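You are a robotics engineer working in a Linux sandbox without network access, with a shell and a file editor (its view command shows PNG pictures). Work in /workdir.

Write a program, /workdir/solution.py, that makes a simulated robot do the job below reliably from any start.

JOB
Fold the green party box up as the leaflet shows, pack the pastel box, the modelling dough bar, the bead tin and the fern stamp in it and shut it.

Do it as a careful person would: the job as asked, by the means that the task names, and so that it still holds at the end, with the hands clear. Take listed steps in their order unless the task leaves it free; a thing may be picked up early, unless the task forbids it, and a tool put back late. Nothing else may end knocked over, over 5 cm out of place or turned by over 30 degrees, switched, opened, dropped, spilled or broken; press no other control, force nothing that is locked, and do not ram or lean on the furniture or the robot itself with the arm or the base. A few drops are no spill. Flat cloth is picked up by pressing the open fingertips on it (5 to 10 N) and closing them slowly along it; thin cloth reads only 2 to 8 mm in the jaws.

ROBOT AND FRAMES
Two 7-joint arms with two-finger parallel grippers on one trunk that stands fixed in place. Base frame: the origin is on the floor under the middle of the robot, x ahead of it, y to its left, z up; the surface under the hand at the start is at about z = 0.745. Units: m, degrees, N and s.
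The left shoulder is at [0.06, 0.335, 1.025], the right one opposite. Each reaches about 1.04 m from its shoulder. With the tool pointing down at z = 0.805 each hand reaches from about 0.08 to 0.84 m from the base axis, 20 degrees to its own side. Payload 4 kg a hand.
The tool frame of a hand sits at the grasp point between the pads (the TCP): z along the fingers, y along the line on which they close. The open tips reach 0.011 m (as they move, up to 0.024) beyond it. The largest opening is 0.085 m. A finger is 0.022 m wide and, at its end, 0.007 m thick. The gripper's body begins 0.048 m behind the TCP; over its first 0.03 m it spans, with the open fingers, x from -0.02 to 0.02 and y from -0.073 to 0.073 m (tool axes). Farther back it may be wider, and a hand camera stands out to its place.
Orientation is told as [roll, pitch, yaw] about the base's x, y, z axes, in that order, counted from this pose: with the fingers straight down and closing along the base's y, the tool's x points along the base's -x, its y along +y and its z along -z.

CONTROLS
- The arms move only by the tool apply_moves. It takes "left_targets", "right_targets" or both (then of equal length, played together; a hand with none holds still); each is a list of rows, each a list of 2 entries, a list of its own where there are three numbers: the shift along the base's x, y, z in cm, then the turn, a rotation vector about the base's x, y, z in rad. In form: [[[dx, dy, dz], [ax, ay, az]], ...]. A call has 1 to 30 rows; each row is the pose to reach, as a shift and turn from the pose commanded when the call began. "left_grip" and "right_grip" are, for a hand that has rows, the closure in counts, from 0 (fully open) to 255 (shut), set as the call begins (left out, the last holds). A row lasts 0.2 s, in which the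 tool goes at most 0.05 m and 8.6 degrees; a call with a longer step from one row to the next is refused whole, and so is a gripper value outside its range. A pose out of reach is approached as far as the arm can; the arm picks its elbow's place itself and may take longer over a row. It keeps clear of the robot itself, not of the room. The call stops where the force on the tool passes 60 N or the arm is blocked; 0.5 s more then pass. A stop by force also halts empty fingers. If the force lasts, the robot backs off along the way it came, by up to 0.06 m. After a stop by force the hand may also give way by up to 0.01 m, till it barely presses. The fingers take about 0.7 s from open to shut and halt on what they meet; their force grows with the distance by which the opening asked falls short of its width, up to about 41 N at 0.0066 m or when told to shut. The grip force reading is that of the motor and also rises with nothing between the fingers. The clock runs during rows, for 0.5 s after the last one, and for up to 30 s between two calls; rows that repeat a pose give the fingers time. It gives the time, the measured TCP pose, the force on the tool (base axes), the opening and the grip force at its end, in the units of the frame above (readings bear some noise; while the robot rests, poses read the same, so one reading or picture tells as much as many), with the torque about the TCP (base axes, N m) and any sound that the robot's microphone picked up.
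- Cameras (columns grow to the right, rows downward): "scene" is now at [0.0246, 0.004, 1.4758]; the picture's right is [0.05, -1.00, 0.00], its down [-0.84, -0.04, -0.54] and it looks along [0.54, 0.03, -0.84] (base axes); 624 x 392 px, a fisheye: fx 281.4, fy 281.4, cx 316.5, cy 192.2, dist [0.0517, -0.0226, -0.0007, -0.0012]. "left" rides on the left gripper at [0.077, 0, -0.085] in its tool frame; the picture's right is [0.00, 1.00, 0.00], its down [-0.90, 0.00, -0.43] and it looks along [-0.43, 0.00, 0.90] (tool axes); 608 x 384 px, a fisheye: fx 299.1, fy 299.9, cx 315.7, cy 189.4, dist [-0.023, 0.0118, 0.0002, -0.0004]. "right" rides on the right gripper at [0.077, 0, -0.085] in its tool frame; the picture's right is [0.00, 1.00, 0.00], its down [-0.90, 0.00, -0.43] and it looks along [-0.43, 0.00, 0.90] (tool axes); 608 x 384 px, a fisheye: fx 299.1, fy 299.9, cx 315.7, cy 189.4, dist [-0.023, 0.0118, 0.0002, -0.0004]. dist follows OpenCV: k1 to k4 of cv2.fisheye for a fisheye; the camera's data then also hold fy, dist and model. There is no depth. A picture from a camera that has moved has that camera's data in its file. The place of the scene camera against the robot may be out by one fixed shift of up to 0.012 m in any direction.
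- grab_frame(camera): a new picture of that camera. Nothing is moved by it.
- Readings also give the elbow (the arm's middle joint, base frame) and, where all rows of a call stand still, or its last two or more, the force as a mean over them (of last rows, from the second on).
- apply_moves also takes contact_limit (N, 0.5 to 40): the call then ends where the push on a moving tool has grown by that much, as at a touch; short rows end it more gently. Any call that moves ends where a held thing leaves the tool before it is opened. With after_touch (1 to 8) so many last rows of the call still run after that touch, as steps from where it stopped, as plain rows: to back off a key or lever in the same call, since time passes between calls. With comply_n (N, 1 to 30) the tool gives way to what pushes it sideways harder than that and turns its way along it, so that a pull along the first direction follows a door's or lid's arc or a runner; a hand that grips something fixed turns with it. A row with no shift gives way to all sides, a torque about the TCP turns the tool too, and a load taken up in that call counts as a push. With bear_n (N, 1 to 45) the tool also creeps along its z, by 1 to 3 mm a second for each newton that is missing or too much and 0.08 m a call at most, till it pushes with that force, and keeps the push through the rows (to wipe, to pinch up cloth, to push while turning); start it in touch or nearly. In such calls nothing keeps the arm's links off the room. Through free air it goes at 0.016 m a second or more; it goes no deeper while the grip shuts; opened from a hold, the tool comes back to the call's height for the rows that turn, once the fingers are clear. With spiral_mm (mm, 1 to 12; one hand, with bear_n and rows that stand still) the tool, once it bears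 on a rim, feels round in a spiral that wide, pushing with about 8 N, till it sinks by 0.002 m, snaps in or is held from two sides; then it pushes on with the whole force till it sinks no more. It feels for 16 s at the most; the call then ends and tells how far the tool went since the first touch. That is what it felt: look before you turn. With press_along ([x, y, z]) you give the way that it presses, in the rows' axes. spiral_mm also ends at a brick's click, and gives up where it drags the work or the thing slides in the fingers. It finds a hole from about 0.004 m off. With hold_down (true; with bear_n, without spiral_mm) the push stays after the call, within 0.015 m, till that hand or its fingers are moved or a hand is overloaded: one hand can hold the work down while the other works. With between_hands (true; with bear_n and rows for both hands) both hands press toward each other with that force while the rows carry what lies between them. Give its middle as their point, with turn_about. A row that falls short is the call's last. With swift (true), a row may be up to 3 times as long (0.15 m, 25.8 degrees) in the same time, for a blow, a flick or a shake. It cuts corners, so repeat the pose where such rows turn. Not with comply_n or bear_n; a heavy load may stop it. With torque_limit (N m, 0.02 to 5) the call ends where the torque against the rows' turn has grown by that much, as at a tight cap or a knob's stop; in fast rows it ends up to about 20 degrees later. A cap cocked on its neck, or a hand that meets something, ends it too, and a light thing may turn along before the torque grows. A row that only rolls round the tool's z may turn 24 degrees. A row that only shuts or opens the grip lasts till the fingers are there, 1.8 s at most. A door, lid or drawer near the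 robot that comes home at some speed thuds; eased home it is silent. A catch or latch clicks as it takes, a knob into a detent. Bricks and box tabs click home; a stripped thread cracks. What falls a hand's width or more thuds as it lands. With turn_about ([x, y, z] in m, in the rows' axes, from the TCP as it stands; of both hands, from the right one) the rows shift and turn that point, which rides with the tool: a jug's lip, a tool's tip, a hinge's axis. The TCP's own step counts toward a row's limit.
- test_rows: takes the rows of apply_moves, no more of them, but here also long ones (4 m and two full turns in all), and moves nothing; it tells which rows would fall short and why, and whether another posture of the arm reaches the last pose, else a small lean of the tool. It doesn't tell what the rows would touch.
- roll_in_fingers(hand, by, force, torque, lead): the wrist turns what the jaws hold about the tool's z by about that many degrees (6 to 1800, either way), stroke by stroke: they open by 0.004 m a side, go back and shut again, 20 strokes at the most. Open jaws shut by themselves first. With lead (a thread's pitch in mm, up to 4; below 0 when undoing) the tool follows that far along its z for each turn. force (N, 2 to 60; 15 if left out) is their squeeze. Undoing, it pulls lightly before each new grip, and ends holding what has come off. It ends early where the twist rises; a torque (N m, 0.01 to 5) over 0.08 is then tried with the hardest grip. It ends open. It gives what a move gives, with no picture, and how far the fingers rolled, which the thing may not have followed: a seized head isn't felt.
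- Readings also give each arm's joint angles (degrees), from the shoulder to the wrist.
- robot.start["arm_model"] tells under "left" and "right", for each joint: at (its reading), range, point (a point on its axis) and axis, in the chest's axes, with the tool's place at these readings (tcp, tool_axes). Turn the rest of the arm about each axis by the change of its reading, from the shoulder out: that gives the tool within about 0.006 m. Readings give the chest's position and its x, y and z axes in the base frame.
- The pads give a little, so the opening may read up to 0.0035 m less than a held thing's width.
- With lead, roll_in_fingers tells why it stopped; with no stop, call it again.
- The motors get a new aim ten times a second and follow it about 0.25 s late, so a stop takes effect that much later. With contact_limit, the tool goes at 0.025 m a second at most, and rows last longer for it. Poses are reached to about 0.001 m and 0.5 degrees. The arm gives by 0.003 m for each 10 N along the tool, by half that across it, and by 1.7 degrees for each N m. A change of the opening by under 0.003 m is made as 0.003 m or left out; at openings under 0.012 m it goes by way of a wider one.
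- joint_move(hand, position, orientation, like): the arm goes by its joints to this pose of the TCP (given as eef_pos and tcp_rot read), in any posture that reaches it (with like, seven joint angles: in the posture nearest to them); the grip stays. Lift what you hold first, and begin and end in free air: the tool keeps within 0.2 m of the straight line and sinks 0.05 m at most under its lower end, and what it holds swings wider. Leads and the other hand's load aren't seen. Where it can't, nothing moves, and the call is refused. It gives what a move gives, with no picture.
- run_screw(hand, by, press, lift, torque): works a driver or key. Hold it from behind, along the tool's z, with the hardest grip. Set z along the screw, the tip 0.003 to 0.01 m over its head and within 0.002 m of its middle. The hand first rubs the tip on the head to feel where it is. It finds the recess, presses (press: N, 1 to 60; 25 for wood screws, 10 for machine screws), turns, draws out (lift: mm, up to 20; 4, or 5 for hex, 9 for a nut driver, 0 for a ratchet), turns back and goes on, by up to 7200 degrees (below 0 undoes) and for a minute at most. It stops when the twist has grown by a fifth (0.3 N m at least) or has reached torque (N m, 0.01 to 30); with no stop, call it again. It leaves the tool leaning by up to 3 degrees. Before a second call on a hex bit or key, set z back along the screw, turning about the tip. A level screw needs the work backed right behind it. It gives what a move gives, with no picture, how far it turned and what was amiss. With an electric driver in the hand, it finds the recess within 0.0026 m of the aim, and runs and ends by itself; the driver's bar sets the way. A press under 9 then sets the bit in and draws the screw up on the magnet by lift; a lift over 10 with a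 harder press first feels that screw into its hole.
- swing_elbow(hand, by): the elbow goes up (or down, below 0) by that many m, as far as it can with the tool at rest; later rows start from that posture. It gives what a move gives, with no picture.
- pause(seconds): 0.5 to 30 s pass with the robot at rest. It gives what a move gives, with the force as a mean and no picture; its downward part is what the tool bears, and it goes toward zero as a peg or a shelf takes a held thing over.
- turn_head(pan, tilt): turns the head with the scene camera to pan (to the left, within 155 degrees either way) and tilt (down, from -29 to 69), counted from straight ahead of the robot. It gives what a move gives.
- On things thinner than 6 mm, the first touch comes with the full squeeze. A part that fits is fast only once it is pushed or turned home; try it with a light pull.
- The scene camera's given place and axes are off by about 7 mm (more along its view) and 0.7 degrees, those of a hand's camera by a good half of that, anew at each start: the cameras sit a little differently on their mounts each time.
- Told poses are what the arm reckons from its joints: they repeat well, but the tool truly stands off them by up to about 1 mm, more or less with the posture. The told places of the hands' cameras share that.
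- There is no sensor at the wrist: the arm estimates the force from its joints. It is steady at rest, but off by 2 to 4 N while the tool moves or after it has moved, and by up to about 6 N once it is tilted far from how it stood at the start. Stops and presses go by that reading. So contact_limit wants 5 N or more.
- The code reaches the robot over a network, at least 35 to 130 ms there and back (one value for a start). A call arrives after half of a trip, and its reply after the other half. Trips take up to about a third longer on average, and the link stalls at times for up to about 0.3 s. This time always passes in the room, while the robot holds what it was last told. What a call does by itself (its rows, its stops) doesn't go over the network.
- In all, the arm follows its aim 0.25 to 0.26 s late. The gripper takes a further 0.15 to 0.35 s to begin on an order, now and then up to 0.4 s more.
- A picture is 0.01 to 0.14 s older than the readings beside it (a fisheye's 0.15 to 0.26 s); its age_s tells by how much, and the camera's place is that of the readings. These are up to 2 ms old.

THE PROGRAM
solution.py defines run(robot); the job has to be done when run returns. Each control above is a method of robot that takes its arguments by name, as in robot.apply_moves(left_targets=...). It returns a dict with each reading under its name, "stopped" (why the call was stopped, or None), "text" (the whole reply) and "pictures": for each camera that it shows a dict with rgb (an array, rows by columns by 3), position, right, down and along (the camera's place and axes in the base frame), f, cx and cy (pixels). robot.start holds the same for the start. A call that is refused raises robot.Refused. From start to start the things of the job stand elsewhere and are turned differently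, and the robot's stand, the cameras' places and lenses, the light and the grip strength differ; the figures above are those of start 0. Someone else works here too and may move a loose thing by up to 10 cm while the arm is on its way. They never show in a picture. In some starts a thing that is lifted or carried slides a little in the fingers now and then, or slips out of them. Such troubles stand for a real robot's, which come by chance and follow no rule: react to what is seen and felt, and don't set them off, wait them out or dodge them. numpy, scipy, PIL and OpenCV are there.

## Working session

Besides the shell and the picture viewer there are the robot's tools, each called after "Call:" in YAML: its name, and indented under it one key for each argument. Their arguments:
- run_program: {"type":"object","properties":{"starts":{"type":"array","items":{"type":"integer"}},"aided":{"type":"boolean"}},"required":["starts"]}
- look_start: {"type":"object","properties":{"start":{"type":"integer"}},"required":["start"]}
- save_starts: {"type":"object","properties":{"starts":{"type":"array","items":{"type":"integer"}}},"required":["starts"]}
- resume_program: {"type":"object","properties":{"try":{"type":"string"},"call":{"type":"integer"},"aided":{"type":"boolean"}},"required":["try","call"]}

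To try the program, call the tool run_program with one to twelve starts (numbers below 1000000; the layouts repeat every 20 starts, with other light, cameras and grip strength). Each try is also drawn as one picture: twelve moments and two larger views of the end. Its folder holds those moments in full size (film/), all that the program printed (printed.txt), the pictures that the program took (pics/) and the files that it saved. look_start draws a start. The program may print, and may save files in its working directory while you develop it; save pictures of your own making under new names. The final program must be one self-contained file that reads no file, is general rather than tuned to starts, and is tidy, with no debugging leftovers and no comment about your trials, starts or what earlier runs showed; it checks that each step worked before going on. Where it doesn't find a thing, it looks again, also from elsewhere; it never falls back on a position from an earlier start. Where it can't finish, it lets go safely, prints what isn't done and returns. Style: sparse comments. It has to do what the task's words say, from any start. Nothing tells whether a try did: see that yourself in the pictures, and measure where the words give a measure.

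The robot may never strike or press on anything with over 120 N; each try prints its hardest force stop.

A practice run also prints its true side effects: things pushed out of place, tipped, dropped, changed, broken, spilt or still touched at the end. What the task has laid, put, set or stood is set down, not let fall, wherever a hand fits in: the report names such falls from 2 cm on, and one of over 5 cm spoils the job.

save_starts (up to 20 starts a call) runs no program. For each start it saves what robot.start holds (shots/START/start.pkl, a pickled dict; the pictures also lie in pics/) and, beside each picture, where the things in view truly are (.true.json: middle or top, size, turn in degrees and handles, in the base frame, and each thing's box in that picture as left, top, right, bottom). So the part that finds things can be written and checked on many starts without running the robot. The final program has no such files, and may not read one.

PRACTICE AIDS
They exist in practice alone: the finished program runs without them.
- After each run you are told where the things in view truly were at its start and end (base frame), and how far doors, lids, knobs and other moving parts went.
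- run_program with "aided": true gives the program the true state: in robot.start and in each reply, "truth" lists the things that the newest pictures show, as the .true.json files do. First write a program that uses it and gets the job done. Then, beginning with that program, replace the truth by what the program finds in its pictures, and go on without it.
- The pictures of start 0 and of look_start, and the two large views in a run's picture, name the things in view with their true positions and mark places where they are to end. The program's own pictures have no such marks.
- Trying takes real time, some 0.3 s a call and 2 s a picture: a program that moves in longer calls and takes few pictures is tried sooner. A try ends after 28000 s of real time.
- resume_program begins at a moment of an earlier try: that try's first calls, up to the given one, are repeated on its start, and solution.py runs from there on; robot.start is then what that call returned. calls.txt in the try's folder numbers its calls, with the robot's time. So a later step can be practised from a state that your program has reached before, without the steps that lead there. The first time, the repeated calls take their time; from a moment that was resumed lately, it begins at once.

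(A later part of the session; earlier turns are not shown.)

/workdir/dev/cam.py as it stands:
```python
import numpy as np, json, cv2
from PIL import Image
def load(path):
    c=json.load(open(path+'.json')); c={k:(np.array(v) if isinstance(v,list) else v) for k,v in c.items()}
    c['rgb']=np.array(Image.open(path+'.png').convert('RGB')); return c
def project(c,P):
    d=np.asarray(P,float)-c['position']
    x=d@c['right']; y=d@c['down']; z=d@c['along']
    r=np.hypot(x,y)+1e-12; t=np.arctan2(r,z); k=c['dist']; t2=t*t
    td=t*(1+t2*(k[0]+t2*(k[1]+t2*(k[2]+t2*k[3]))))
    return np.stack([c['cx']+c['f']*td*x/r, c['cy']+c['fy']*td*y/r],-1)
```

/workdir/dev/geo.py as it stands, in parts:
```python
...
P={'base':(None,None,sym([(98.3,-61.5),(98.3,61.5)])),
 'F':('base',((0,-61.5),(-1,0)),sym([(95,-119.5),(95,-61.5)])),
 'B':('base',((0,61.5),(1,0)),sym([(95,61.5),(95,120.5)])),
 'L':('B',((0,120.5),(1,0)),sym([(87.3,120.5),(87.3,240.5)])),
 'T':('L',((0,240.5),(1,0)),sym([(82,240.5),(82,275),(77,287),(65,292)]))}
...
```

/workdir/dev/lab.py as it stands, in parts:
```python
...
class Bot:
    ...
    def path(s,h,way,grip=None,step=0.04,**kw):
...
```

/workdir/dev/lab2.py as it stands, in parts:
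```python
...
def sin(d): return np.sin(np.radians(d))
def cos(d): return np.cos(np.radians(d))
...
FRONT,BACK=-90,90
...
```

View /workdir/pics/a.png

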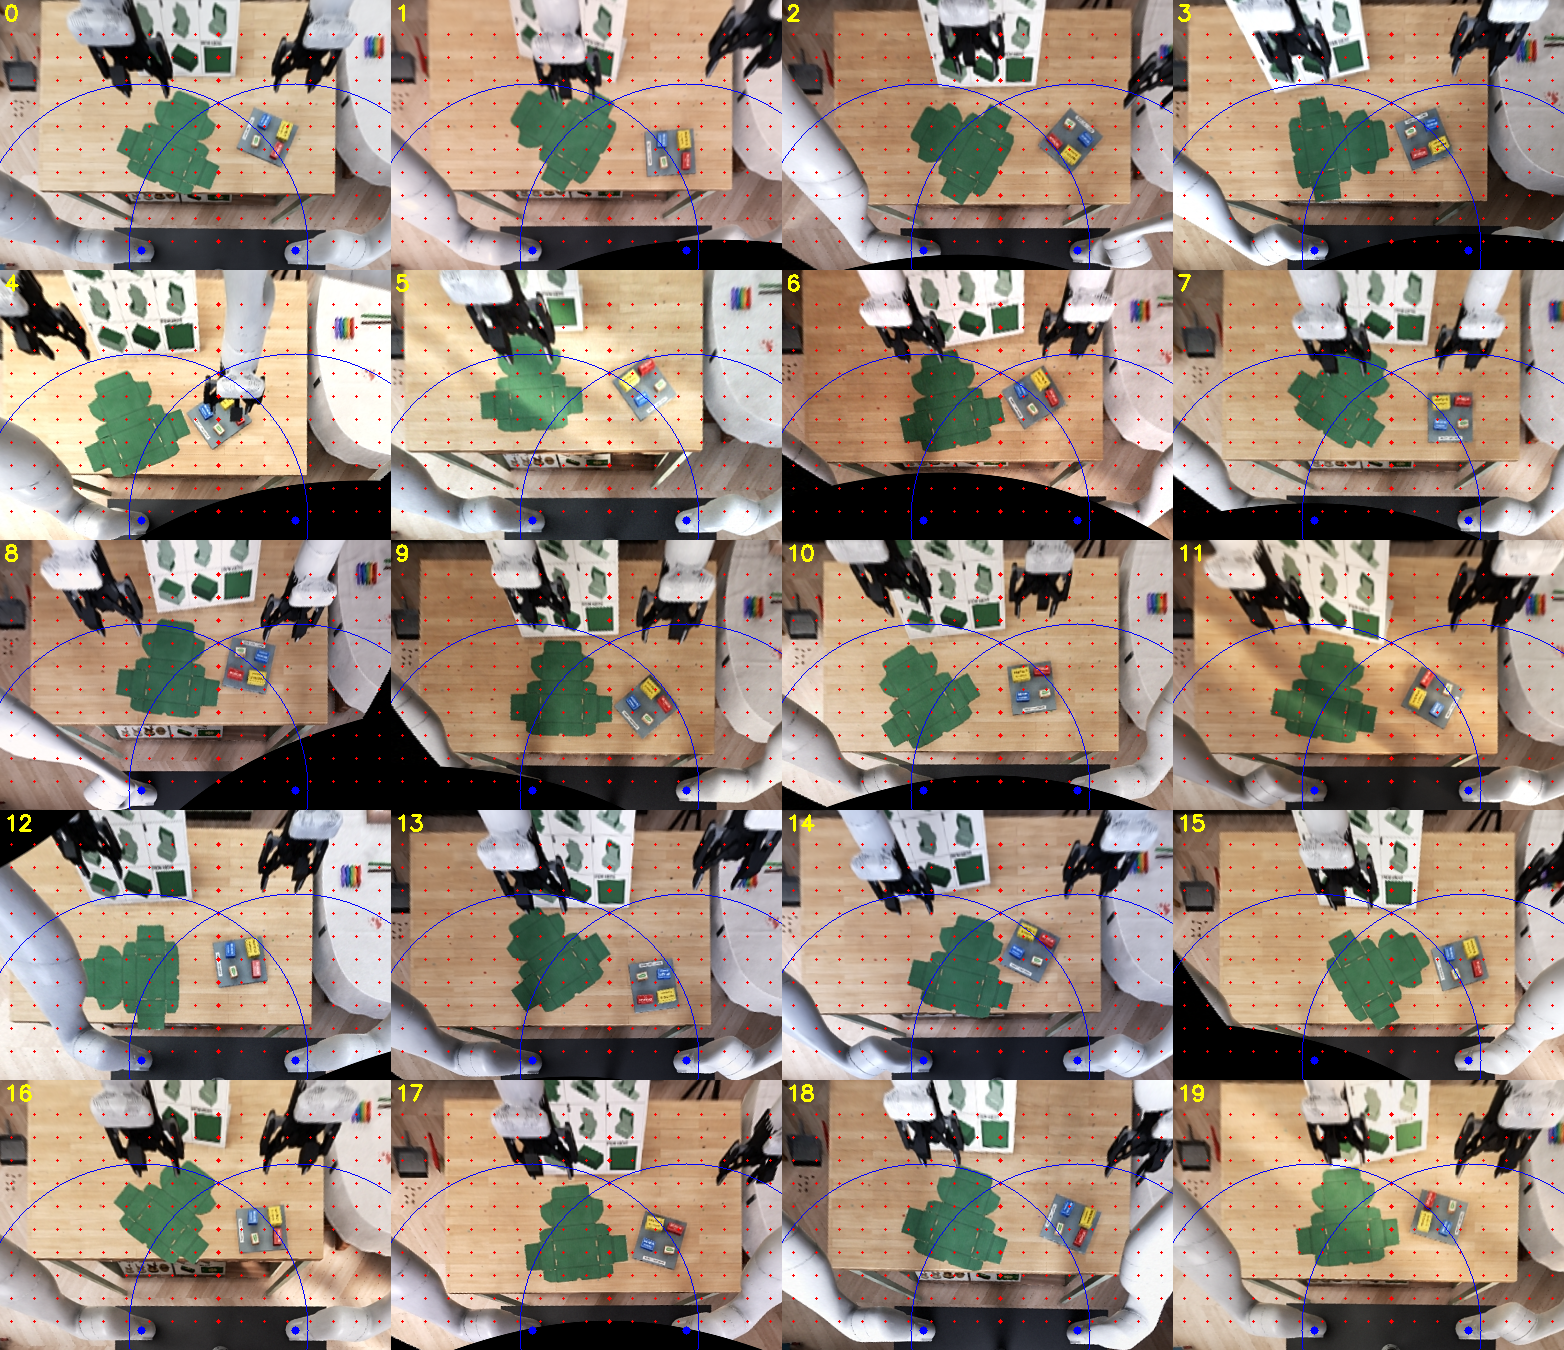

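```bash
cd /workdir
cat > /tmp/o.py <<'E'
import sys; sys.path.insert(0,'/workdir/dev')
from cam import *
exec(open('/workdir/dev/geo.py').read())
c=load('runs/002_start0/pics/007_left')
yaw=np.radians(-112.0); U=np.array([np.cos(yaw),np.sin(yaw),0]); V=np.array([-np.sin(yaw),np.cos(yaw),0])
O=np.array([0.465,0.229,0.748]); s=2600
u,v=np.meshgrid(np.arange(-0.24,0.24,1/s),np.arange(0.305,-0.135,-1/s))
px=project(c,O+u[...,None]*U+v[...,None]*V).astype(np.float32)
im=cv2.remap(c['rgb'],px[...,0],px[...,1],cv2.INTER_CUBIC)
for n,(a,b,poly) in P.items():
    q=np.array(poly)/1000; cv2.polylines(im,[(np.c_[(q[:,0]+.24)*s,(.305-q[:,1])*s]*8).astype(np.int32)],True,(255,0,255),1,cv2.LINE_AA,3)
Image.fromarray(im).save('pics/a.png')
E
python3 /tmp/o.py
```

```text
(no output)
```

View /workdir/pics/a.png

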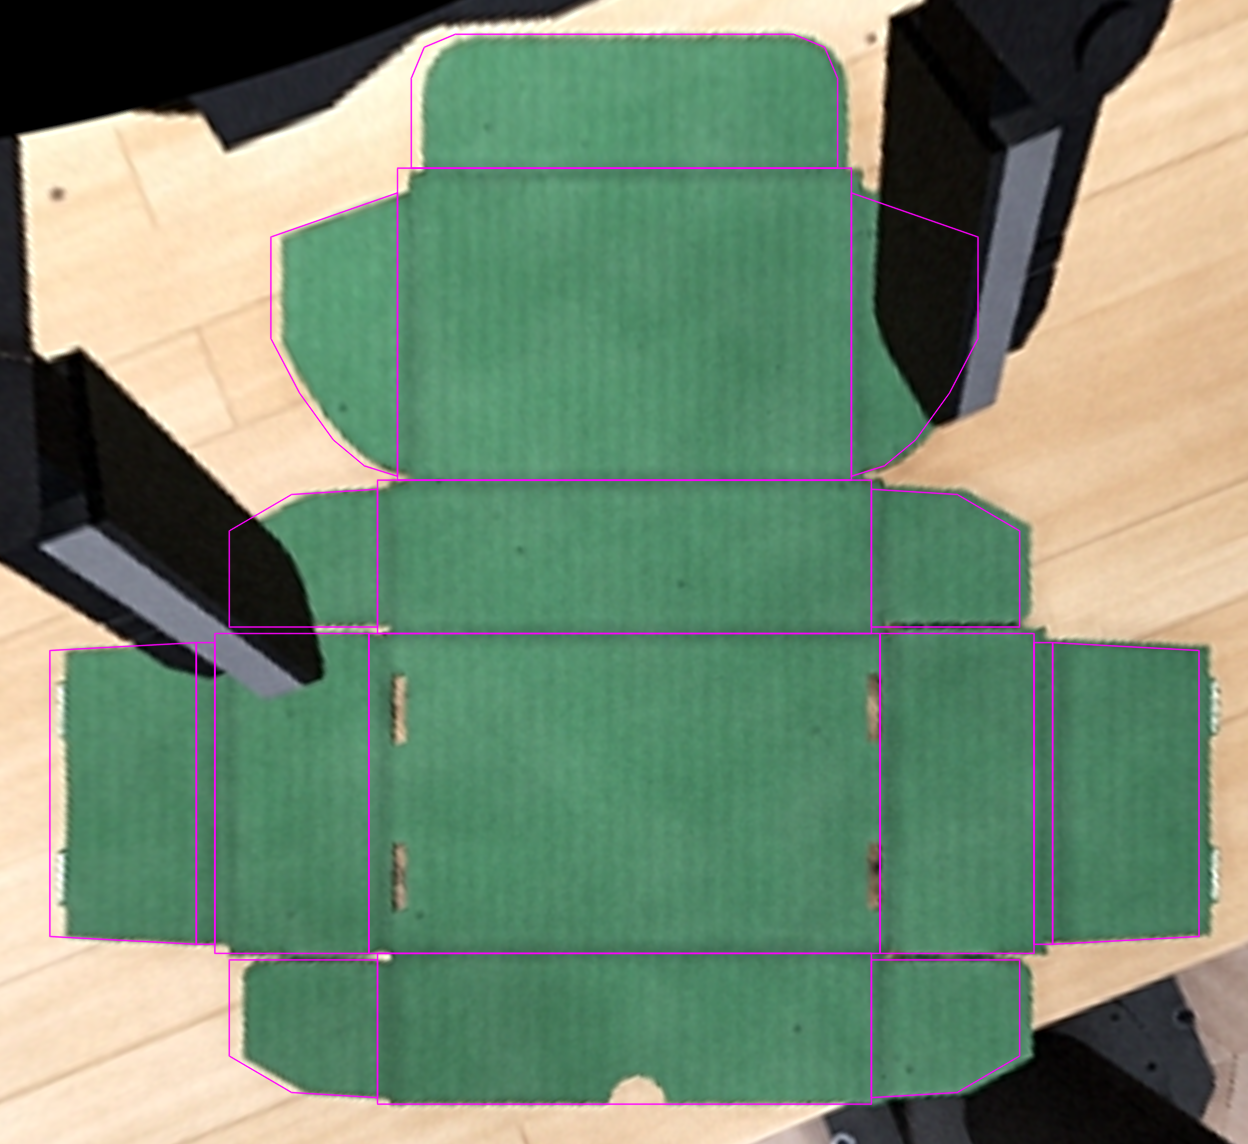

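```bash
cd /workdir && ls && cat dev/lab2.py
```

```text
L
LL
dev
pics
runs
shots
solution.py
start0
import numpy as np, json, pickle, time
from scipy.spatial.transform import Rotation as Rot
np.set_printoptions(precision=1, suppress=True, linewidth=200)
DOWN = np.diag([-1.0, 1.0, -1.0])
TABLE=0.745
def rpy(r,p,y): return Rot.from_euler('xyz',[r,p,y],degrees=True).as_matrix()@DOWN
def rot(axis,deg): return Rot.from_rotvec(np.array(axis,float)/np.linalg.norm(axis)*np.radians(deg)).as_matrix()
def sin(d): return np.sin(np.radians(d))
def cos(d): return np.cos(np.radians(d))
def tool(cam,lu=0,lv=0):
    """camera azimuth from +u, wrist leaning by lu toward +u and lv toward +v (deg)"""
    return Rot.from_rotvec(np.radians([-lv,lu,0])).as_matrix()@rot([0,0,1],cam+180)@DOWN
LOG=open('log.txt','w')
def print(*a):
    LOG.write(' '.join(str(x) for x in a)+'\n'); LOG.flush()
SHORT={'front wall':'F','back wall':'B','lid':'L','tuck flap':'T'}
for s_,c_ in(('left','l'),('right','r')):
    for n_,k_ in(('front ear','fe'),('back ear','be'),('outer wall','o'),('wall top','t'),('inner wall','i'),('lid wing','w')): SHORT[s_+' '+n_]=c_+k_
class Frame:
    def __init__(s,x,y,yaw):
        s.R=rot([0,0,1],yaw); s.o=np.array([x,y,TABLE]); s.yaw=yaw
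    def p(s,q): return s.o+s.R@np.array(q,float)/1000
    def inv(s,p): return (np.array(p)-s.o)@s.R*1000
    def pose(s,q,R,off=(0,0,24)):
        R=s.R@R; return s.p(q)-R@np.array(off,float)/1000,R
SIDE={'left':1,'right':-1}
def shoulder(h): return np.array([0.06,0.335*SIDE[h],1.025])
def posture(h,pose,swivel=40):
    p,R=pose; k=SIDE[h]; a,b=0.4208,0.3144
    d=p-0.3095*R[:,2]-shoulder(h); n=np.linalg.norm(d); d/=n; n=min(n,a+b-1e-4)
    out=np.cross([0,0,k],d); out/=np.linalg.norm(out); up=np.cross(d,out)*k
    side=up*cos(swivel)+out*sin(swivel)
    c=(a*a+n*n-b*b)/(2*a*n); z=d*c+side*np.sqrt(1-c*c); y=np.cross(side,d)
    U=np.column_stack([np.cross(y,z),y,z]); q4=np.degrees(np.arccos((n*n-a*a-b*b)/(2*a*b)))
    q1,q2,q3=Rot.from_matrix(U).as_euler('ZYZ',degrees=True)
    q5,q6,q7=Rot.from_matrix((U@rot([0,1,0],q4)).T@R@np.diag([-1,-1,1])).as_euler('ZYZ',degrees=True)
    return [float(v) for v in(-k*q1,q2,k*q3,q4,k*q5,q6,k*q7)], shoulder(h)+a*z
class Bot:
    def swivel(s,h):
        p,R=s.pose(h); k=SIDE[h]; d=p-0.3095*R[:,2]-shoulder(h); d/=np.linalg.norm(d)
        out=np.cross([0,0,k],d); out/=np.linalg.norm(out); up=np.cross(d,out)*k; e=np.array(s.last[h+'_elbow'])-shoulder(h)
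        return np.degrees(np.arctan2(e@out,e@up))
    def place(s,h,pose,grip=None,swivel=40):
        return s.jump(h,pose,grip,like=posture(h,pose,swivel)[0])
    def __init__(s, robot):
        s.r=robot; s.last=robot.start; s.T=robot.start.get('truth',[]); s.F=None; s.A={}
        s.cmd={h:s.pose(h) for h in('left','right')}
    def pose(s,h): return np.array(s.last[h+'_eef_pos']), rpy(*s.last[h+'_tcp_rot'])
    def take(s,r):
        s.last=r; s.T=r.get('truth',s.T); return r
    def dense(s,h,way,step):
        out=[]; p0,Ra=s.cmd[h]
        for p,R in way:
            rv=Rot.from_matrix(R@Ra.T).as_rotvec()
            n=int(max(1,np.ceil(np.linalg.norm(p-p0)/step*1000),np.ceil(np.degrees(np.linalg.norm(rv))/8)))
            out+=[(p0+(p-p0)*k/n,Rot.from_rotvec(rv*k/n).as_matrix()@Ra) for k in range(1,n+1)]
            p0,Ra=p,R
        return out
    def move(s,left=None,right=None,step=40,lg=None,rg=None,**kw):
        ways={h:w for h,w in(('left',left),('right',right)) if w}
        if len(ways)==2 and len(left)==len(right):
            pts={h:[] for h in ways}; keep=dict(s.cmd)
            for k in range(len(left)):
                d={h:s.dense(h,[ways[h][k]],step) for h in ways}; n=max(map(len,d.values()))
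                for h in ways:
                    (p0,Ra),(p,R)=s.cmd[h],ways[h][k]; rv=Rot.from_matrix(R@Ra.T).as_rotvec()
                    pts[h]+=[(p0+(p-p0)*j/n,Rot.from_rotvec(rv*j/n).as_matrix()@Ra) for j in range(1,n+1)]; s.cmd[h]=ways[h][k]
            s.cmd=keep
        else: pts={h:s.dense(h,w,step) for h,w in ways.items()}
        n=max(map(len,pts.values()))
        for h in pts: pts[h]+=[pts[h][-1]]*(n-len(pts[h]))
        i=0
        while i<n:
            a={}
            for h in pts:
                p0,Ra=s.cmd[h]
                a[h+'_targets']=[[list((p-p0)*100),list(Rot.from_matrix(R@Ra.T).as_rotvec())] for p,R in pts[h][i:i+20]]
                g=lg if h=='left' else rg
                if g is not None: a[h+'_grip']=int(g)
            s.take(s.r.apply_moves(**a,**kw))
            if s.last['stopped'] and 'left the tool' in s.last['stopped']:
                for h in pts: s.cmd[h]=s.pose(h)
                k=i+int(s.last['stopped'].split('row ')[1].split()[0].strip(':'))-1
                print('  (left the tool)')
                return s.move(**{h:pts[h][k:] for h in pts},step=step,**kw)
            bad=False
            for h in pts:
                goal=pts[h][i:i+20][-1]; p,R=s.pose(h)
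                e=np.linalg.norm(p-goal[0])*1000; ang=np.degrees(Rot.from_matrix(R@goal[1].T).magnitude())
                f=np.linalg.norm(s.last[h+'_force'])
                off=s.last['stopped'] or e>5+f*0.9 or ang>3+f*0.1
                s.cmd[h]=(p,R) if off or 'bear_n' in kw else goal
                if off: s.say(h,f'  !!{e:.1f}mm {ang:.1f}deg'); bad=True
            if bad: break
            i+=20
        return s.last
    def go(s,h,way,grip=None,**kw):
        if isinstance(way,tuple): way=[way]
        return s.move(**{h:way,h[0]+'g':grip},**kw)
    def up(s,h,dz,**kw): return s.go(h,(s.cmd[h][0]+[0,0,dz/1000],s.cmd[h][1]),**kw)
    def jump(s,h,pose,grip=None,**kw):
        p,R=pose; e=Rot.from_matrix(R@DOWN).as_euler('xyz',degrees=True)
        s.take(s.r.joint_move(hand=h,position=[float(x) for x in p],orientation=[float(x) for x in e],**kw))
        s.cmd[h]=s.pose(h)
        return s.go(h,pose,grip=grip)
    def wait(s,t):
        while t>0: s.take(s.r.pause(seconds=min(30,t))); t-=30
    def extra(s):
        return [l.replace('the force on the tool changed by as much as was asked; the commanded pose now lies on the row\'s line, as far along as the tool got','touch') for l in s.last['text'].split('\n') if l and not l.startswith(('left','right','chest','head','clock'))]
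    def say(s,h,tag='',off=(0,0,24)):
        L=s.last; p,R=s.pose(h); F=s.F
        print(tag,h[0],F.inv(p+R@np.array(off)/1000),'F',np.array(L[h+'_force'])@F.R,'w',round(L[h+'_width']*1000,1),'q',*[round(q) for q in L[h+'_joint angles']],'sw',round(s.swivel(h)),*s.extra())
    def look(s,cam='scene'):
        s.T=s.r.grab_frame(camera=cam)['truth']
    def angles(s):
        d={SHORT[t['name'][16:]]:t['now'] for t in s.T if 'now' in t}; s.A.update(d); return d
    def box(s): return [t for t in s.T if t['name']=='green party box'][0]
    def locate(s):
        t=s.box(); o=np.array(t['centre'][:2]); yaw=t['yaw']
        ax=[np.degrees(np.arctan2(p['axis'][1],p['axis'][0])) for p in s.T if p['name'].endswith(('front wall','back wall','outer wall'))]
        if ax: yaw+=np.mean([(a-yaw+45)%90-45 for a in ax]+[0])
        s.F=Frame(*o,yaw); return s.F
    def show(s,tag='',h=None):
        t=s.box(); d=s.F.inv(t['centre']); x=''
        if h:
            p,R=s.pose(h); x=f"{s.F.inv(p+R[:,2]*0.024)} F{np.array(s.last[h+'_force'])@s.F.R}"
        print(tag,x,f"| d({d[0]:.0f},{d[1]:.0f},{d[2]:.0f},{t['yaw']-s.F.yaw:.0f}) tilt{t['tilt']}",' '.join(f'{k}={v:.0f}' for k,v in sorted(s.angles().items()) if abs(v)>1.5),*s.extra())
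FRONT,BACK=-90,90

def hold(b,h,at,R,force=30,high=100,brace=(0,0),w=85):
    O=(0,0,tipz(w)); F=b.F
    b.go(h,[F.pose((*at,high),R,O),F.pose((*at,20),R,O)],grip=counts(w)); f0=np.array(b.last[h+'_force'])@F.R
    q=np.array([*at,0.]); want=np.array([*brace,force])
    for k in range(5):
        b.go(h,F.pose(q,R,O),step=4); f=np.array(b.last[h+'_force'])@F.R-f0; b.say(h,'hold %s'%q,O)
        if f[2]>force-4 and np.linalg.norm((f-want)[:2])<3: break
        q-=(want-f)/[2.2,2.2,3.2]*[k>0,k>0,1 if k else .6]
```

```bash
cd /workdir && cat dev/steps.py
```

```text
S=(-11,0,24)
def tipz(w): return float(np.interp(w,[0,20,42,64,85],[24,23.8,22,17.8,11]))
def counts(w): return int(round(255*(1-w/85)))
def padpose(b,cam,out,w,lean):
    out=np.array(out,float); R=tool(cam,*(out*lean)); off=(0,np.sign(R[:2,1]@out)*w/2,tipz(w))
    return lambda q:b.F.pose(q,R,off),off
def grab_edge(b,h,pad,L,push,grip=None):
    """pad(r,z) -> pose; returns the arc that keeps the push"""
    F=b.F; at=pad; o=at(0,0)[0]; out=(at(1000,0)[0]-o)
    now=lambda:((b.pose(h)[0]-o)@out*1000,(b.pose(h)[0]-o)[2]*1000)
    b.go(h,[at(L+8,50),at(L+8,10)],grip=grip); b.go(h,at(L+8,-1),step=4); z0=now()[1]; f0=np.array(b.last[h+'_force'])@out
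    r=L-push/1.8-1
    for k in range(3):
        b.go(h,[at(r,z0-1.2)] if k else [at(L+8,z0-1.2),at(r,z0-1.2)],step=2.5); f=np.array(b.last[h+'_force'])@out-f0; L1,z=now(); print('push r %.1f edge %.1f z %.1f z0 %.1f f %.1f'%(r,L1,z,z0,f))
        if f>push-1.5: break
        r-=(push-f)/1.6
    bite=L1-r
    return lambda t,fade=1:at((L1-bite*fade)*cos(t),z0-.5+(L1-bite*fade/2)*sin(t))
def padat(b,cam,hinge,out,w=42,lean=6,side=0):
    hinge,out=np.array(hinge,float),np.array(out,float)
    R=tool(cam,*(out*lean+np.array([out[1],-out[0]])*side)); off=(0,np.sign(R[:2,1]@out)*w/2,tipz(w))
    return lambda r,z:b.F.pose((*(hinge+out*r),z),R,off)
START=(0,2,4,7,10,14,18,22)
def break_back(b):
    F=b.locate(); h='right'; R=tool(BACK,0,12)
    b.place('left',F.pose((-30,90,150),R))
    b.place(h,F.pose((30,-125,120),tool(180)),grip=128)
    hold(b,'left',(-30,90),R,35,brace=(0,3)); b.look(); F=b.locate()
    at=padat(b,180,(30,61.5),(0,-1)); arc=grab_edge(b,h,at,181,10,counts(42))
    b.go(h,[arc(t) for t in (0,1,2,3.5,5,7,9,12,15,18,22,26,30,35,40,45,50,55,60,65)],step=16); b.show(65,h); b.wait(2)
    b.go(h,[arc(t) for t in range(60,14,-5)]+[at(195,45),at(200,140)],step=20); b.show('down',h)
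    b.up('left',30,step=5); b.up('left',130); b.look(); F=b.locate(); b.show('broken')
def front(b,top=156,w=12):
    F=b.F; h='right'
    hold(b,'left',(-15,14),tool(BACK,0,8),42,high=150,brace=(0,6)); b.look(); F=b.locate(); b.show()
    at=padat(b,180,(25,-61.5),(0,-1),lean=8); arc=grab_edge(b,h,at,58,19,counts(42))
    b.go(h,[arc(t) for t in START+(27,32,38,44,50,56)],step=12); b.show(56,h)
    b.go(h,[arc(t) for t in range(48,25,-8)]+[at(68,25),at(75,70)],step=12); b.look(); F=b.locate(); b.show('broken',h)
    R=tool(FRONT,15,-20); u=72
    arc=lambda t,r:F.pose((u,-61.5-r*cos(t)-1.5*sin(t),r*sin(t)+1.5),R,S)
    b.go(h,[F.pose((u,-135,70),R,S)],grip=255); b.go(h,[F.pose((u,-127,9),R,S)],step=20); b.show('off',h)
    b.go(h,[F.pose((u,-114,9),R,S),F.pose((u,-108,13),R,S),F.pose((u,-101,22),R,S),arc(50,46),arc(60,46),arc(75,46),arc(90,46)],step=6); b.show(90,h)
    b.go(h,[arc(t,47) for t in np.linspace(100,135,4)],step=7); b.show(135,h)
    b.go(h,[arc(t,49) for t in np.linspace(140,top,4)],step=4); b.show(top,h); b.say(h)
    for k in range(3): b.wait(w/3); b.show('held',h)
    b.go(h,[arc(t,46) for t in (140,120,105,90,75)]+[F.pose((u,-100,50),R,S),F.pose((u,-110,130),R,S)],step=10); b.show('free',h)
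def raise_back(b,top=156,w=12,u=55):
    F=b.F; R=tool(BACK); L=230.5; h='left'
    b.go('right',[F.pose((150,-90,130),tool(200)),F.pose((188,-40,120),tool(120)),F.pose((188,0,110),tool(30))],grip=0)
    hold(b,'right',(190,0),tool(30,10,0),38)
    b.up(h,30,step=5); b.go(h,[F.pose((0,14,200),tool(BACK)),F.pose((u,290,180),tool(BACK))],grip=255)
    b.look(); F=b.locate(); b.show(); t0=b.A['B']
    def arc(t,r,lean=0): return F.pose((u,61.5+r*cos(t)+1.5*sin(t),r*sin(t)+1.5),tool(BACK,0,lean),S)
    def edge(t,over,lean=0): return F.pose((u,61.5+(L-np.interp(t-t0,[5,20],[3,1]))*cos(t),L*sin(t)),tool(BACK,0,lean),(-11,0,24-over))
    b.go(h,[F.pose((u,61.5+L*cos(t0-6)+6,L*sin(t0)+30),R,S),F.pose((u,61.5+L*cos(t0-6)+6,max(1,L*sin(t0)-35)),R,S)])
    b.go(h,[edge(t,min(L*sin(t),25),max(0,t-45)*0.7) for t in np.linspace(t0-3,88,18)],step=18); b.show(88,h)
    b.go(h,[arc(88,200,30),arc(88,72,30)],step=20); b.show('slid',h)
    b.go(h,[arc(t,72,max(10,30-(t-88))) for t in np.linspace(93,135,7)],step=9); b.show(135,h)
    b.go(h,[arc(t,72,min(30,max(10,118-t))) for t in(120,105,90,76)]+[arc(72,48,30)],step=9); b.show('again',h)
    b.go(h,[arc(t,48,min(30,max(5,118-t))) for t in np.linspace(80,135,7)],step=7); b.show(135,h)
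    b.go(h,[arc(t,50,5) for t in np.linspace(140,top,4)],step=4); b.show(top,h)
    for k in range(3): b.wait(w/3); b.show('held',h)
    b.go(h,[arc(t,48,max(5,120-t)) for t in range(145,84,-10)]+[F.pose((u,125,150),tool(BACK,0,15),S),F.pose((u,160,250),R,S)],step=12); b.look(); b.show('free')
TIP=np.array([(x,y,z) for x0,y0,z in((11,6.5,24),(8,13,17),(11,6.5,-10),(8,13,-10)) for x in(x0,-x0) for y in(y0,-y0)],float)
def touch(q,n,R):
    """tool offset so that the shut fingertips touch the plane through q with normal n"""
    gap=-((TIP-[0,0,24])@R.T@n).min(); return np.array(q,float)+np.array(n)*gap
def earpose(k,e,th,r=48,up=0):
    d=np.array([k*cos(th),-e*sin(th),0]); n=np.array([k*sin(th),e*cos(th),0])
    if e>0: c,lu,lv=[np.interp(th,[-40,0,55,90,120,165],x) for x in([15,15,10,10,10,10],[36,36,36,30,20,12],[0,0,-5,-11,-17,-26])]
    else: c,lu,lv=10,np.interp(th,[-40,60],[0,8]),np.interp(th,[-40,0,60,130,165],[2,-3,-6,-6,-1])
    R=tool(-90-k*c,k*lu,lv)
    return touch(np.array([95*k,61.5*e,14.5-1.5*e+up])+d*r+n*1.5,n,R),R
def ear(b,h,e,top=150,w=0):
    k=-SIDE[h]; F=b.F; P=lambda *a:F.pose(*earpose(k,e,*a))
    if e>0: b.go(h,[P(0,105,90),P(0,105,3),P(-22,95),P(-38,62),P(-38)],grip=255,step=30)
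    else: b.go(h,[P(-45,50,90),P(-45,50)],grip=255,step=30)
    t=-30
    for mid in (30,90,130):
        b.go(h,[P(x) for x in range(t,mid+1,10)],step=10); b.show(mid,h); t=mid+10
    b.go(h,[P(x) for x in np.linspace(t,top,4)],step=6); b.show(top,h); b.say(h)
    if w: b.wait(w); b.show('held',h)
    b.go(h,[P(x) for x in np.linspace(top,75,7)]+[P(68,62,5),P(68,75,80)],step=15); b.show('free',h)
def nudge(b,h):
    k=-SIDE[h]; F=b.F; R=tool(FRONT,k*5)
    b.go(h,[F.pose((k*70,-102,100),R),F.pose((k*70,-102,42),R)],step=30); b.go(h,F.pose((k*70,-72.5,42),R),step=5); b.show('nudge',h)
    b.go(h,[F.pose((k*70,-95,45),R),F.pose((k*70,-95,100),R)],step=30); R=tool(-90-k*20,k*33,0)
    b.go(h,[F.pose((k*170,0,135),R),F.pose((k*170,125,135),R),F.pose((k*125,125,135),R)],step=30)
    b.go(h,F.pose((k*125,70,135),R),step=10); b.show('nudge',h)
    b.go(h,[F.pose((k*125,100,135),R),F.pose((k*175,100,135),R),F.pose((k*190,0,135),R)],step=30); b.show('free',h)
def side(b,h):
    k=-SIDE[h]; F=b.F
    def fing(u,z,w,lean,y):
        R=tool(FRONT,k*lean); return F.pose((k*u,0,z),R,(0,np.sign(R[0,1])*k*y,tipz(w)))
    b.go(h,F.pose((k*200,0,120),tool(FRONT,k*6)),grip=128); b.look(h); F=b.locate()
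    at=padat(b,FRONT,(k*161,0),(k,0)); arc=grab_edge(b,h,at,60,10)
    b.go(h,[arc(t) for t in START+(27,32,38,45,52)],step=12); b.show(52,h)
    b.go(h,[arc(t) for t in range(46,26,-6)]+[at(68,27),at(68,6)],step=15); b.show('rest',h)
    rad=lambda t:np.interp(t,[3,24],[117,112])
    arc=lambda t:at(rad(t)*cos(t)+1.5*sin(t)-62.7,rad(t)*sin(t))
    b.go(h,[arc(t) for t in range(3,86,4)],step=12); b.show(84,h)
    b.go(h,[arc(t) for t in range(78,40,-6)],step=15); b.show('down',h)
    w=25; inn=lambda u,z,lean=35:fing(u,z,w,lean,-w/2)
    b.go(h,[fing(190,125,42,6,21),inn(215,120,10)],step=20); b.go(h,[inn(222,110,20),inn(222,60,25)],grip=counts(w),step=20); b.show('under',h); b.say(h)
    for way in([(200,60,30),(170,78),(140,88)],[(117,85),(102,82),(92,79)],[(84,73)],[(80,65)],[(79,58)]):
        b.go(h,[inn(*x) for x in way],step=8); b.show(way[-1],h)
    b.say(h)
    outer=lambda u,z,w,lean:fing(u,z,w,lean,w/2)
    for z,w,lean in((40,25,30),(35,30,20),(27,34,10),(20,34,3),(20,26,1),(20,19,0),(20,13,0)):
        b.go(h,outer(100.3,z,w,lean),grip=counts(w),step=4); b.show('z%d w%d'%(z,w),h)
    b.go(h,[b.cmd[h]]*2,grip=255); b.show('shut',h); b.say(h)
    b.go(h,[b.cmd[h]]*2,grip=counts(30)); b.show('open',h)
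    b.up(h,70,step=15); b.show('up',h); b.look(h); b.show()
def seat(b,h):
    k=-SIDE[h]; F=b.F; R=tool(FRONT)
    b.go(h,[F.pose((k*94,0,85),R),F.pose((k*94,0,66),R)],grip=255); b.show('over',h)
    for z in (60,57,54,51,48):
        b.go(h,F.pose((k*94,0,z),R),step=3); b.show(z,h)
        if b.last[h+'_force'][2]>28: break
    print(b.last['text'])
    b.up(h,25,step=6); b.show('up',h)
def lift(b,h,dz=120): b.up(h,25,step=6); b.up(h,dz-25)
def release(b,h,dz=60):
    p,R=b.pose(h); b.cmd[h]=(b.cmd[h][0],b.cmd[h][1]); b.up(h,25,step=6); b.cmd[h]=b.pose(h); b.up(h,dz)
def holdwall(b,h,force=27):
    k=-SIDE[h]; F=b.F; w=70; O=(0,0,tipz(w)); R=tool(0 if k>0 else 180,k*28); at=(k*99,-8)
    b.go(h,[F.pose((*at,110),R,O),F.pose((*at,68),R,O)],grip=counts(w)); f0=np.array(b.last[h+'_force'])@F.R
    q=np.array([*at,59.]); want=np.array([k*6,0,force])
    for i in range(5):
        b.go(h,F.pose(q,R,O),step=4); f=np.array(b.last[h+'_force'])@F.R-f0; b.say(h,'hold %s'%q,O)
        if f[2]>force-4 and np.linalg.norm((f-want)[:2])<3: break
        q-=(want-f)/[2.2,2.2,3.2]*[1,i>0,1 if i else .6]
def facing(h,lean,lv=0): return tool(180 if h=='right' else 0,-SIDE[h]*lean,lv)
def pinch_front(b,h):
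    k=-SIDE[h]; F=b.F; R=facing(h,22); P=lambda z:F.pose((k*35+k*(z-36)*.4,-62.3,z),R)
    b.go(h,[P(110),P(36)],grip=counts(24),step=25); b.go(h,[P(36)]*2,grip=255); b.go(h,F.pose((k*35,-62.3,27),R),step=3); b.say(h,'pinch')
def unpinch_front(b,h):
    k=-SIDE[h]; F=b.F; R=facing(h,22); P=lambda z:F.pose((k*35+k*(z-36)*.4,-62.3,z),R)
    b.go(h,P(36),step=3); b.go(h,[P(36)]*2,grip=counts(24)); b.go(h,P(130),step=25)
def wingpose(h,th,w=60):
    k=-SIDE[h]; R=facing(h,55); s=np.interp(th,[60,120],[37,36]); t=np.interp(th,[50,110],[46,59])
    n=np.array([k*sin(th),cos(th),0]); q=np.array([k*(87.3+s*cos(th)),63-s*sin(th),60.5+t])+n*1.5
    y=-np.sign(R[1,1]); pts=np.array([(x,y*yy,z) for x0,yy,z in((11,0,0),(11,6.5,0),(8,13,-7)) for x in(x0,-x0)])
    return q-n*(pts@R.T@n).min(),R,(0,y*w/2,tipz(w))
def wing(b,h,wait=2):
    k=-SIDE[h]; F=b.F; P=lambda *a:F.pose(*wingpose(h,*a)); q,R,off=wingpose(h,-12)
    b.go(h,[F.pose(q+[k*60,-60,40],R,off),F.pose(q+[k*55,0,30],R,off),P(-12)],grip=counts(60),step=30); b.look(); t=0
    for mid in (30,60,90,120):
        b.go(h,[P(x) for x in range(t,mid+1,10)],step=10); b.show(mid,h); t=mid+10
    end=F.pose((k*53,61.5,120),R); b.go(h,end,step=8); b.show('in',h)
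    b.go(h,[end]*2,grip=counts(30)); b.show('30',h); b.go(h,[end]*2,grip=255); b.show('shut',h); b.say(h)
    if wait: b.wait(wait); unwing(b,h)
def unwing(b,h):
    k=-SIDE[h]; F=b.F; R=facing(h,55)
    b.go(h,[b.cmd[h]]*2,grip=counts(64)); b.show('open',h); b.go(h,[F.pose((k*110,61.5,120),R),F.pose((k*160,50,150),R)],step=12); b.show('free',h)
def lidpt(phi,th,s,t=120,out=0):
    a=phi-th
    return np.array([62.5-t*cos(phi)-s*cos(a)+out*sin(a),60.5+t*sin(phi)+s*sin(a)+out*cos(a)])
def flappose(th,u=-10,s=42):
    R=facing('right',35,np.interp(th,[0,50],[8,0])); a=90-th; n=np.array([0,sin(a),cos(a)])
    return touch((u,*lidpt(90.5,th,s,out=1.5)),n,R),R
def flap(b,h='right',top=110):
    F=b.F; P=lambda *a:F.pose(*flappose(*a)); q,R=flappose(-12)
    b.go(h,[F.pose((60,-20,270),R),F.pose(q+[30,0,45],R),P(-12)],grip=255,step=30); b.look(); t=0
    for mid in (30,60,90,top):
        b.go(h,[P(x) for x in np.linspace(t,mid,3)],step=10); b.show(mid,h); t=mid+10
    b.say(h); b.go(h,[P(x) for x in np.linspace(top,45,6)],step=15); b.up(h,30); b.show('free',h)
def cradle(u,phi,th,s=34,w=45,side=15):
    c=lidpt(phi,th,s,out=1.5); n=np.array([sin(phi),cos(phi)]); depth=1.5-(c-lidpt(phi,0,0))@n
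    side=np.interp(phi,[25,70],[10,25])
    e=np.degrees(np.arcsin(np.clip((depth+1)/w,-1,1))); lean=max(0,e-phi)
    R=rot([1,0,0],lean)@tool(180,side)
    return (u,*c),R,(-11,np.sign(R[1,1])*-w/2,tipz(w)),lean
def shut(b,h='right',u=10):
    F=b.F; P=lambda *a,**k:F.pose(*cradle(u,*a,side=0,**k)[:3])
    b.look(); t0=b.A.get('T',45); ph=90
    p,R=P(ph,t0); b.go(h,[(p+[0,0,.04],R),(p+[0,0,.005],R)],grip=counts(45),step=20)
    for way in([(ph,t0+6),(80,t0+12),(70,t0+16)],[(60,t0+18),(50,65)],[(42,75),(36,90)],[(32,102),(29,112)],[(24,113)],[(20,112)]):
        b.go(h,[P(*x) for x in way],step=8); b.show(way[-1],h)
    b.say(h); q,R,off,lean=cradle(u,20,112,side=0); tip=np.array(q)+R@np.array([0,-2*off[1],0]); r=np.hypot(tip[1]-62.5,tip[2]-60.5); print('r',r,'lean',lean)
    Q=lambda ph,r,w=62,lean=lean:F.pose((u,*lidpt(ph,0,0,r,1.5)),rot([1,0,0],lean)@tool(180,10),(-11,-np.sign(off[1])*w/2,tipz(w)))
    b.go(h,[Q(19,r)]*2,grip=counts(62)); b.show('open',h)
    for ph in (14,8,3,0,-2,-4): b.go(h,Q(ph,r+4,62,min(lean,15)),step=4); b.show(ph,h)
    b.go(h,Q(15,r+4,62,15),step=5); b.show('up',h); b.up(h,100); b.wait(5); b.look(); b.show('free')
```

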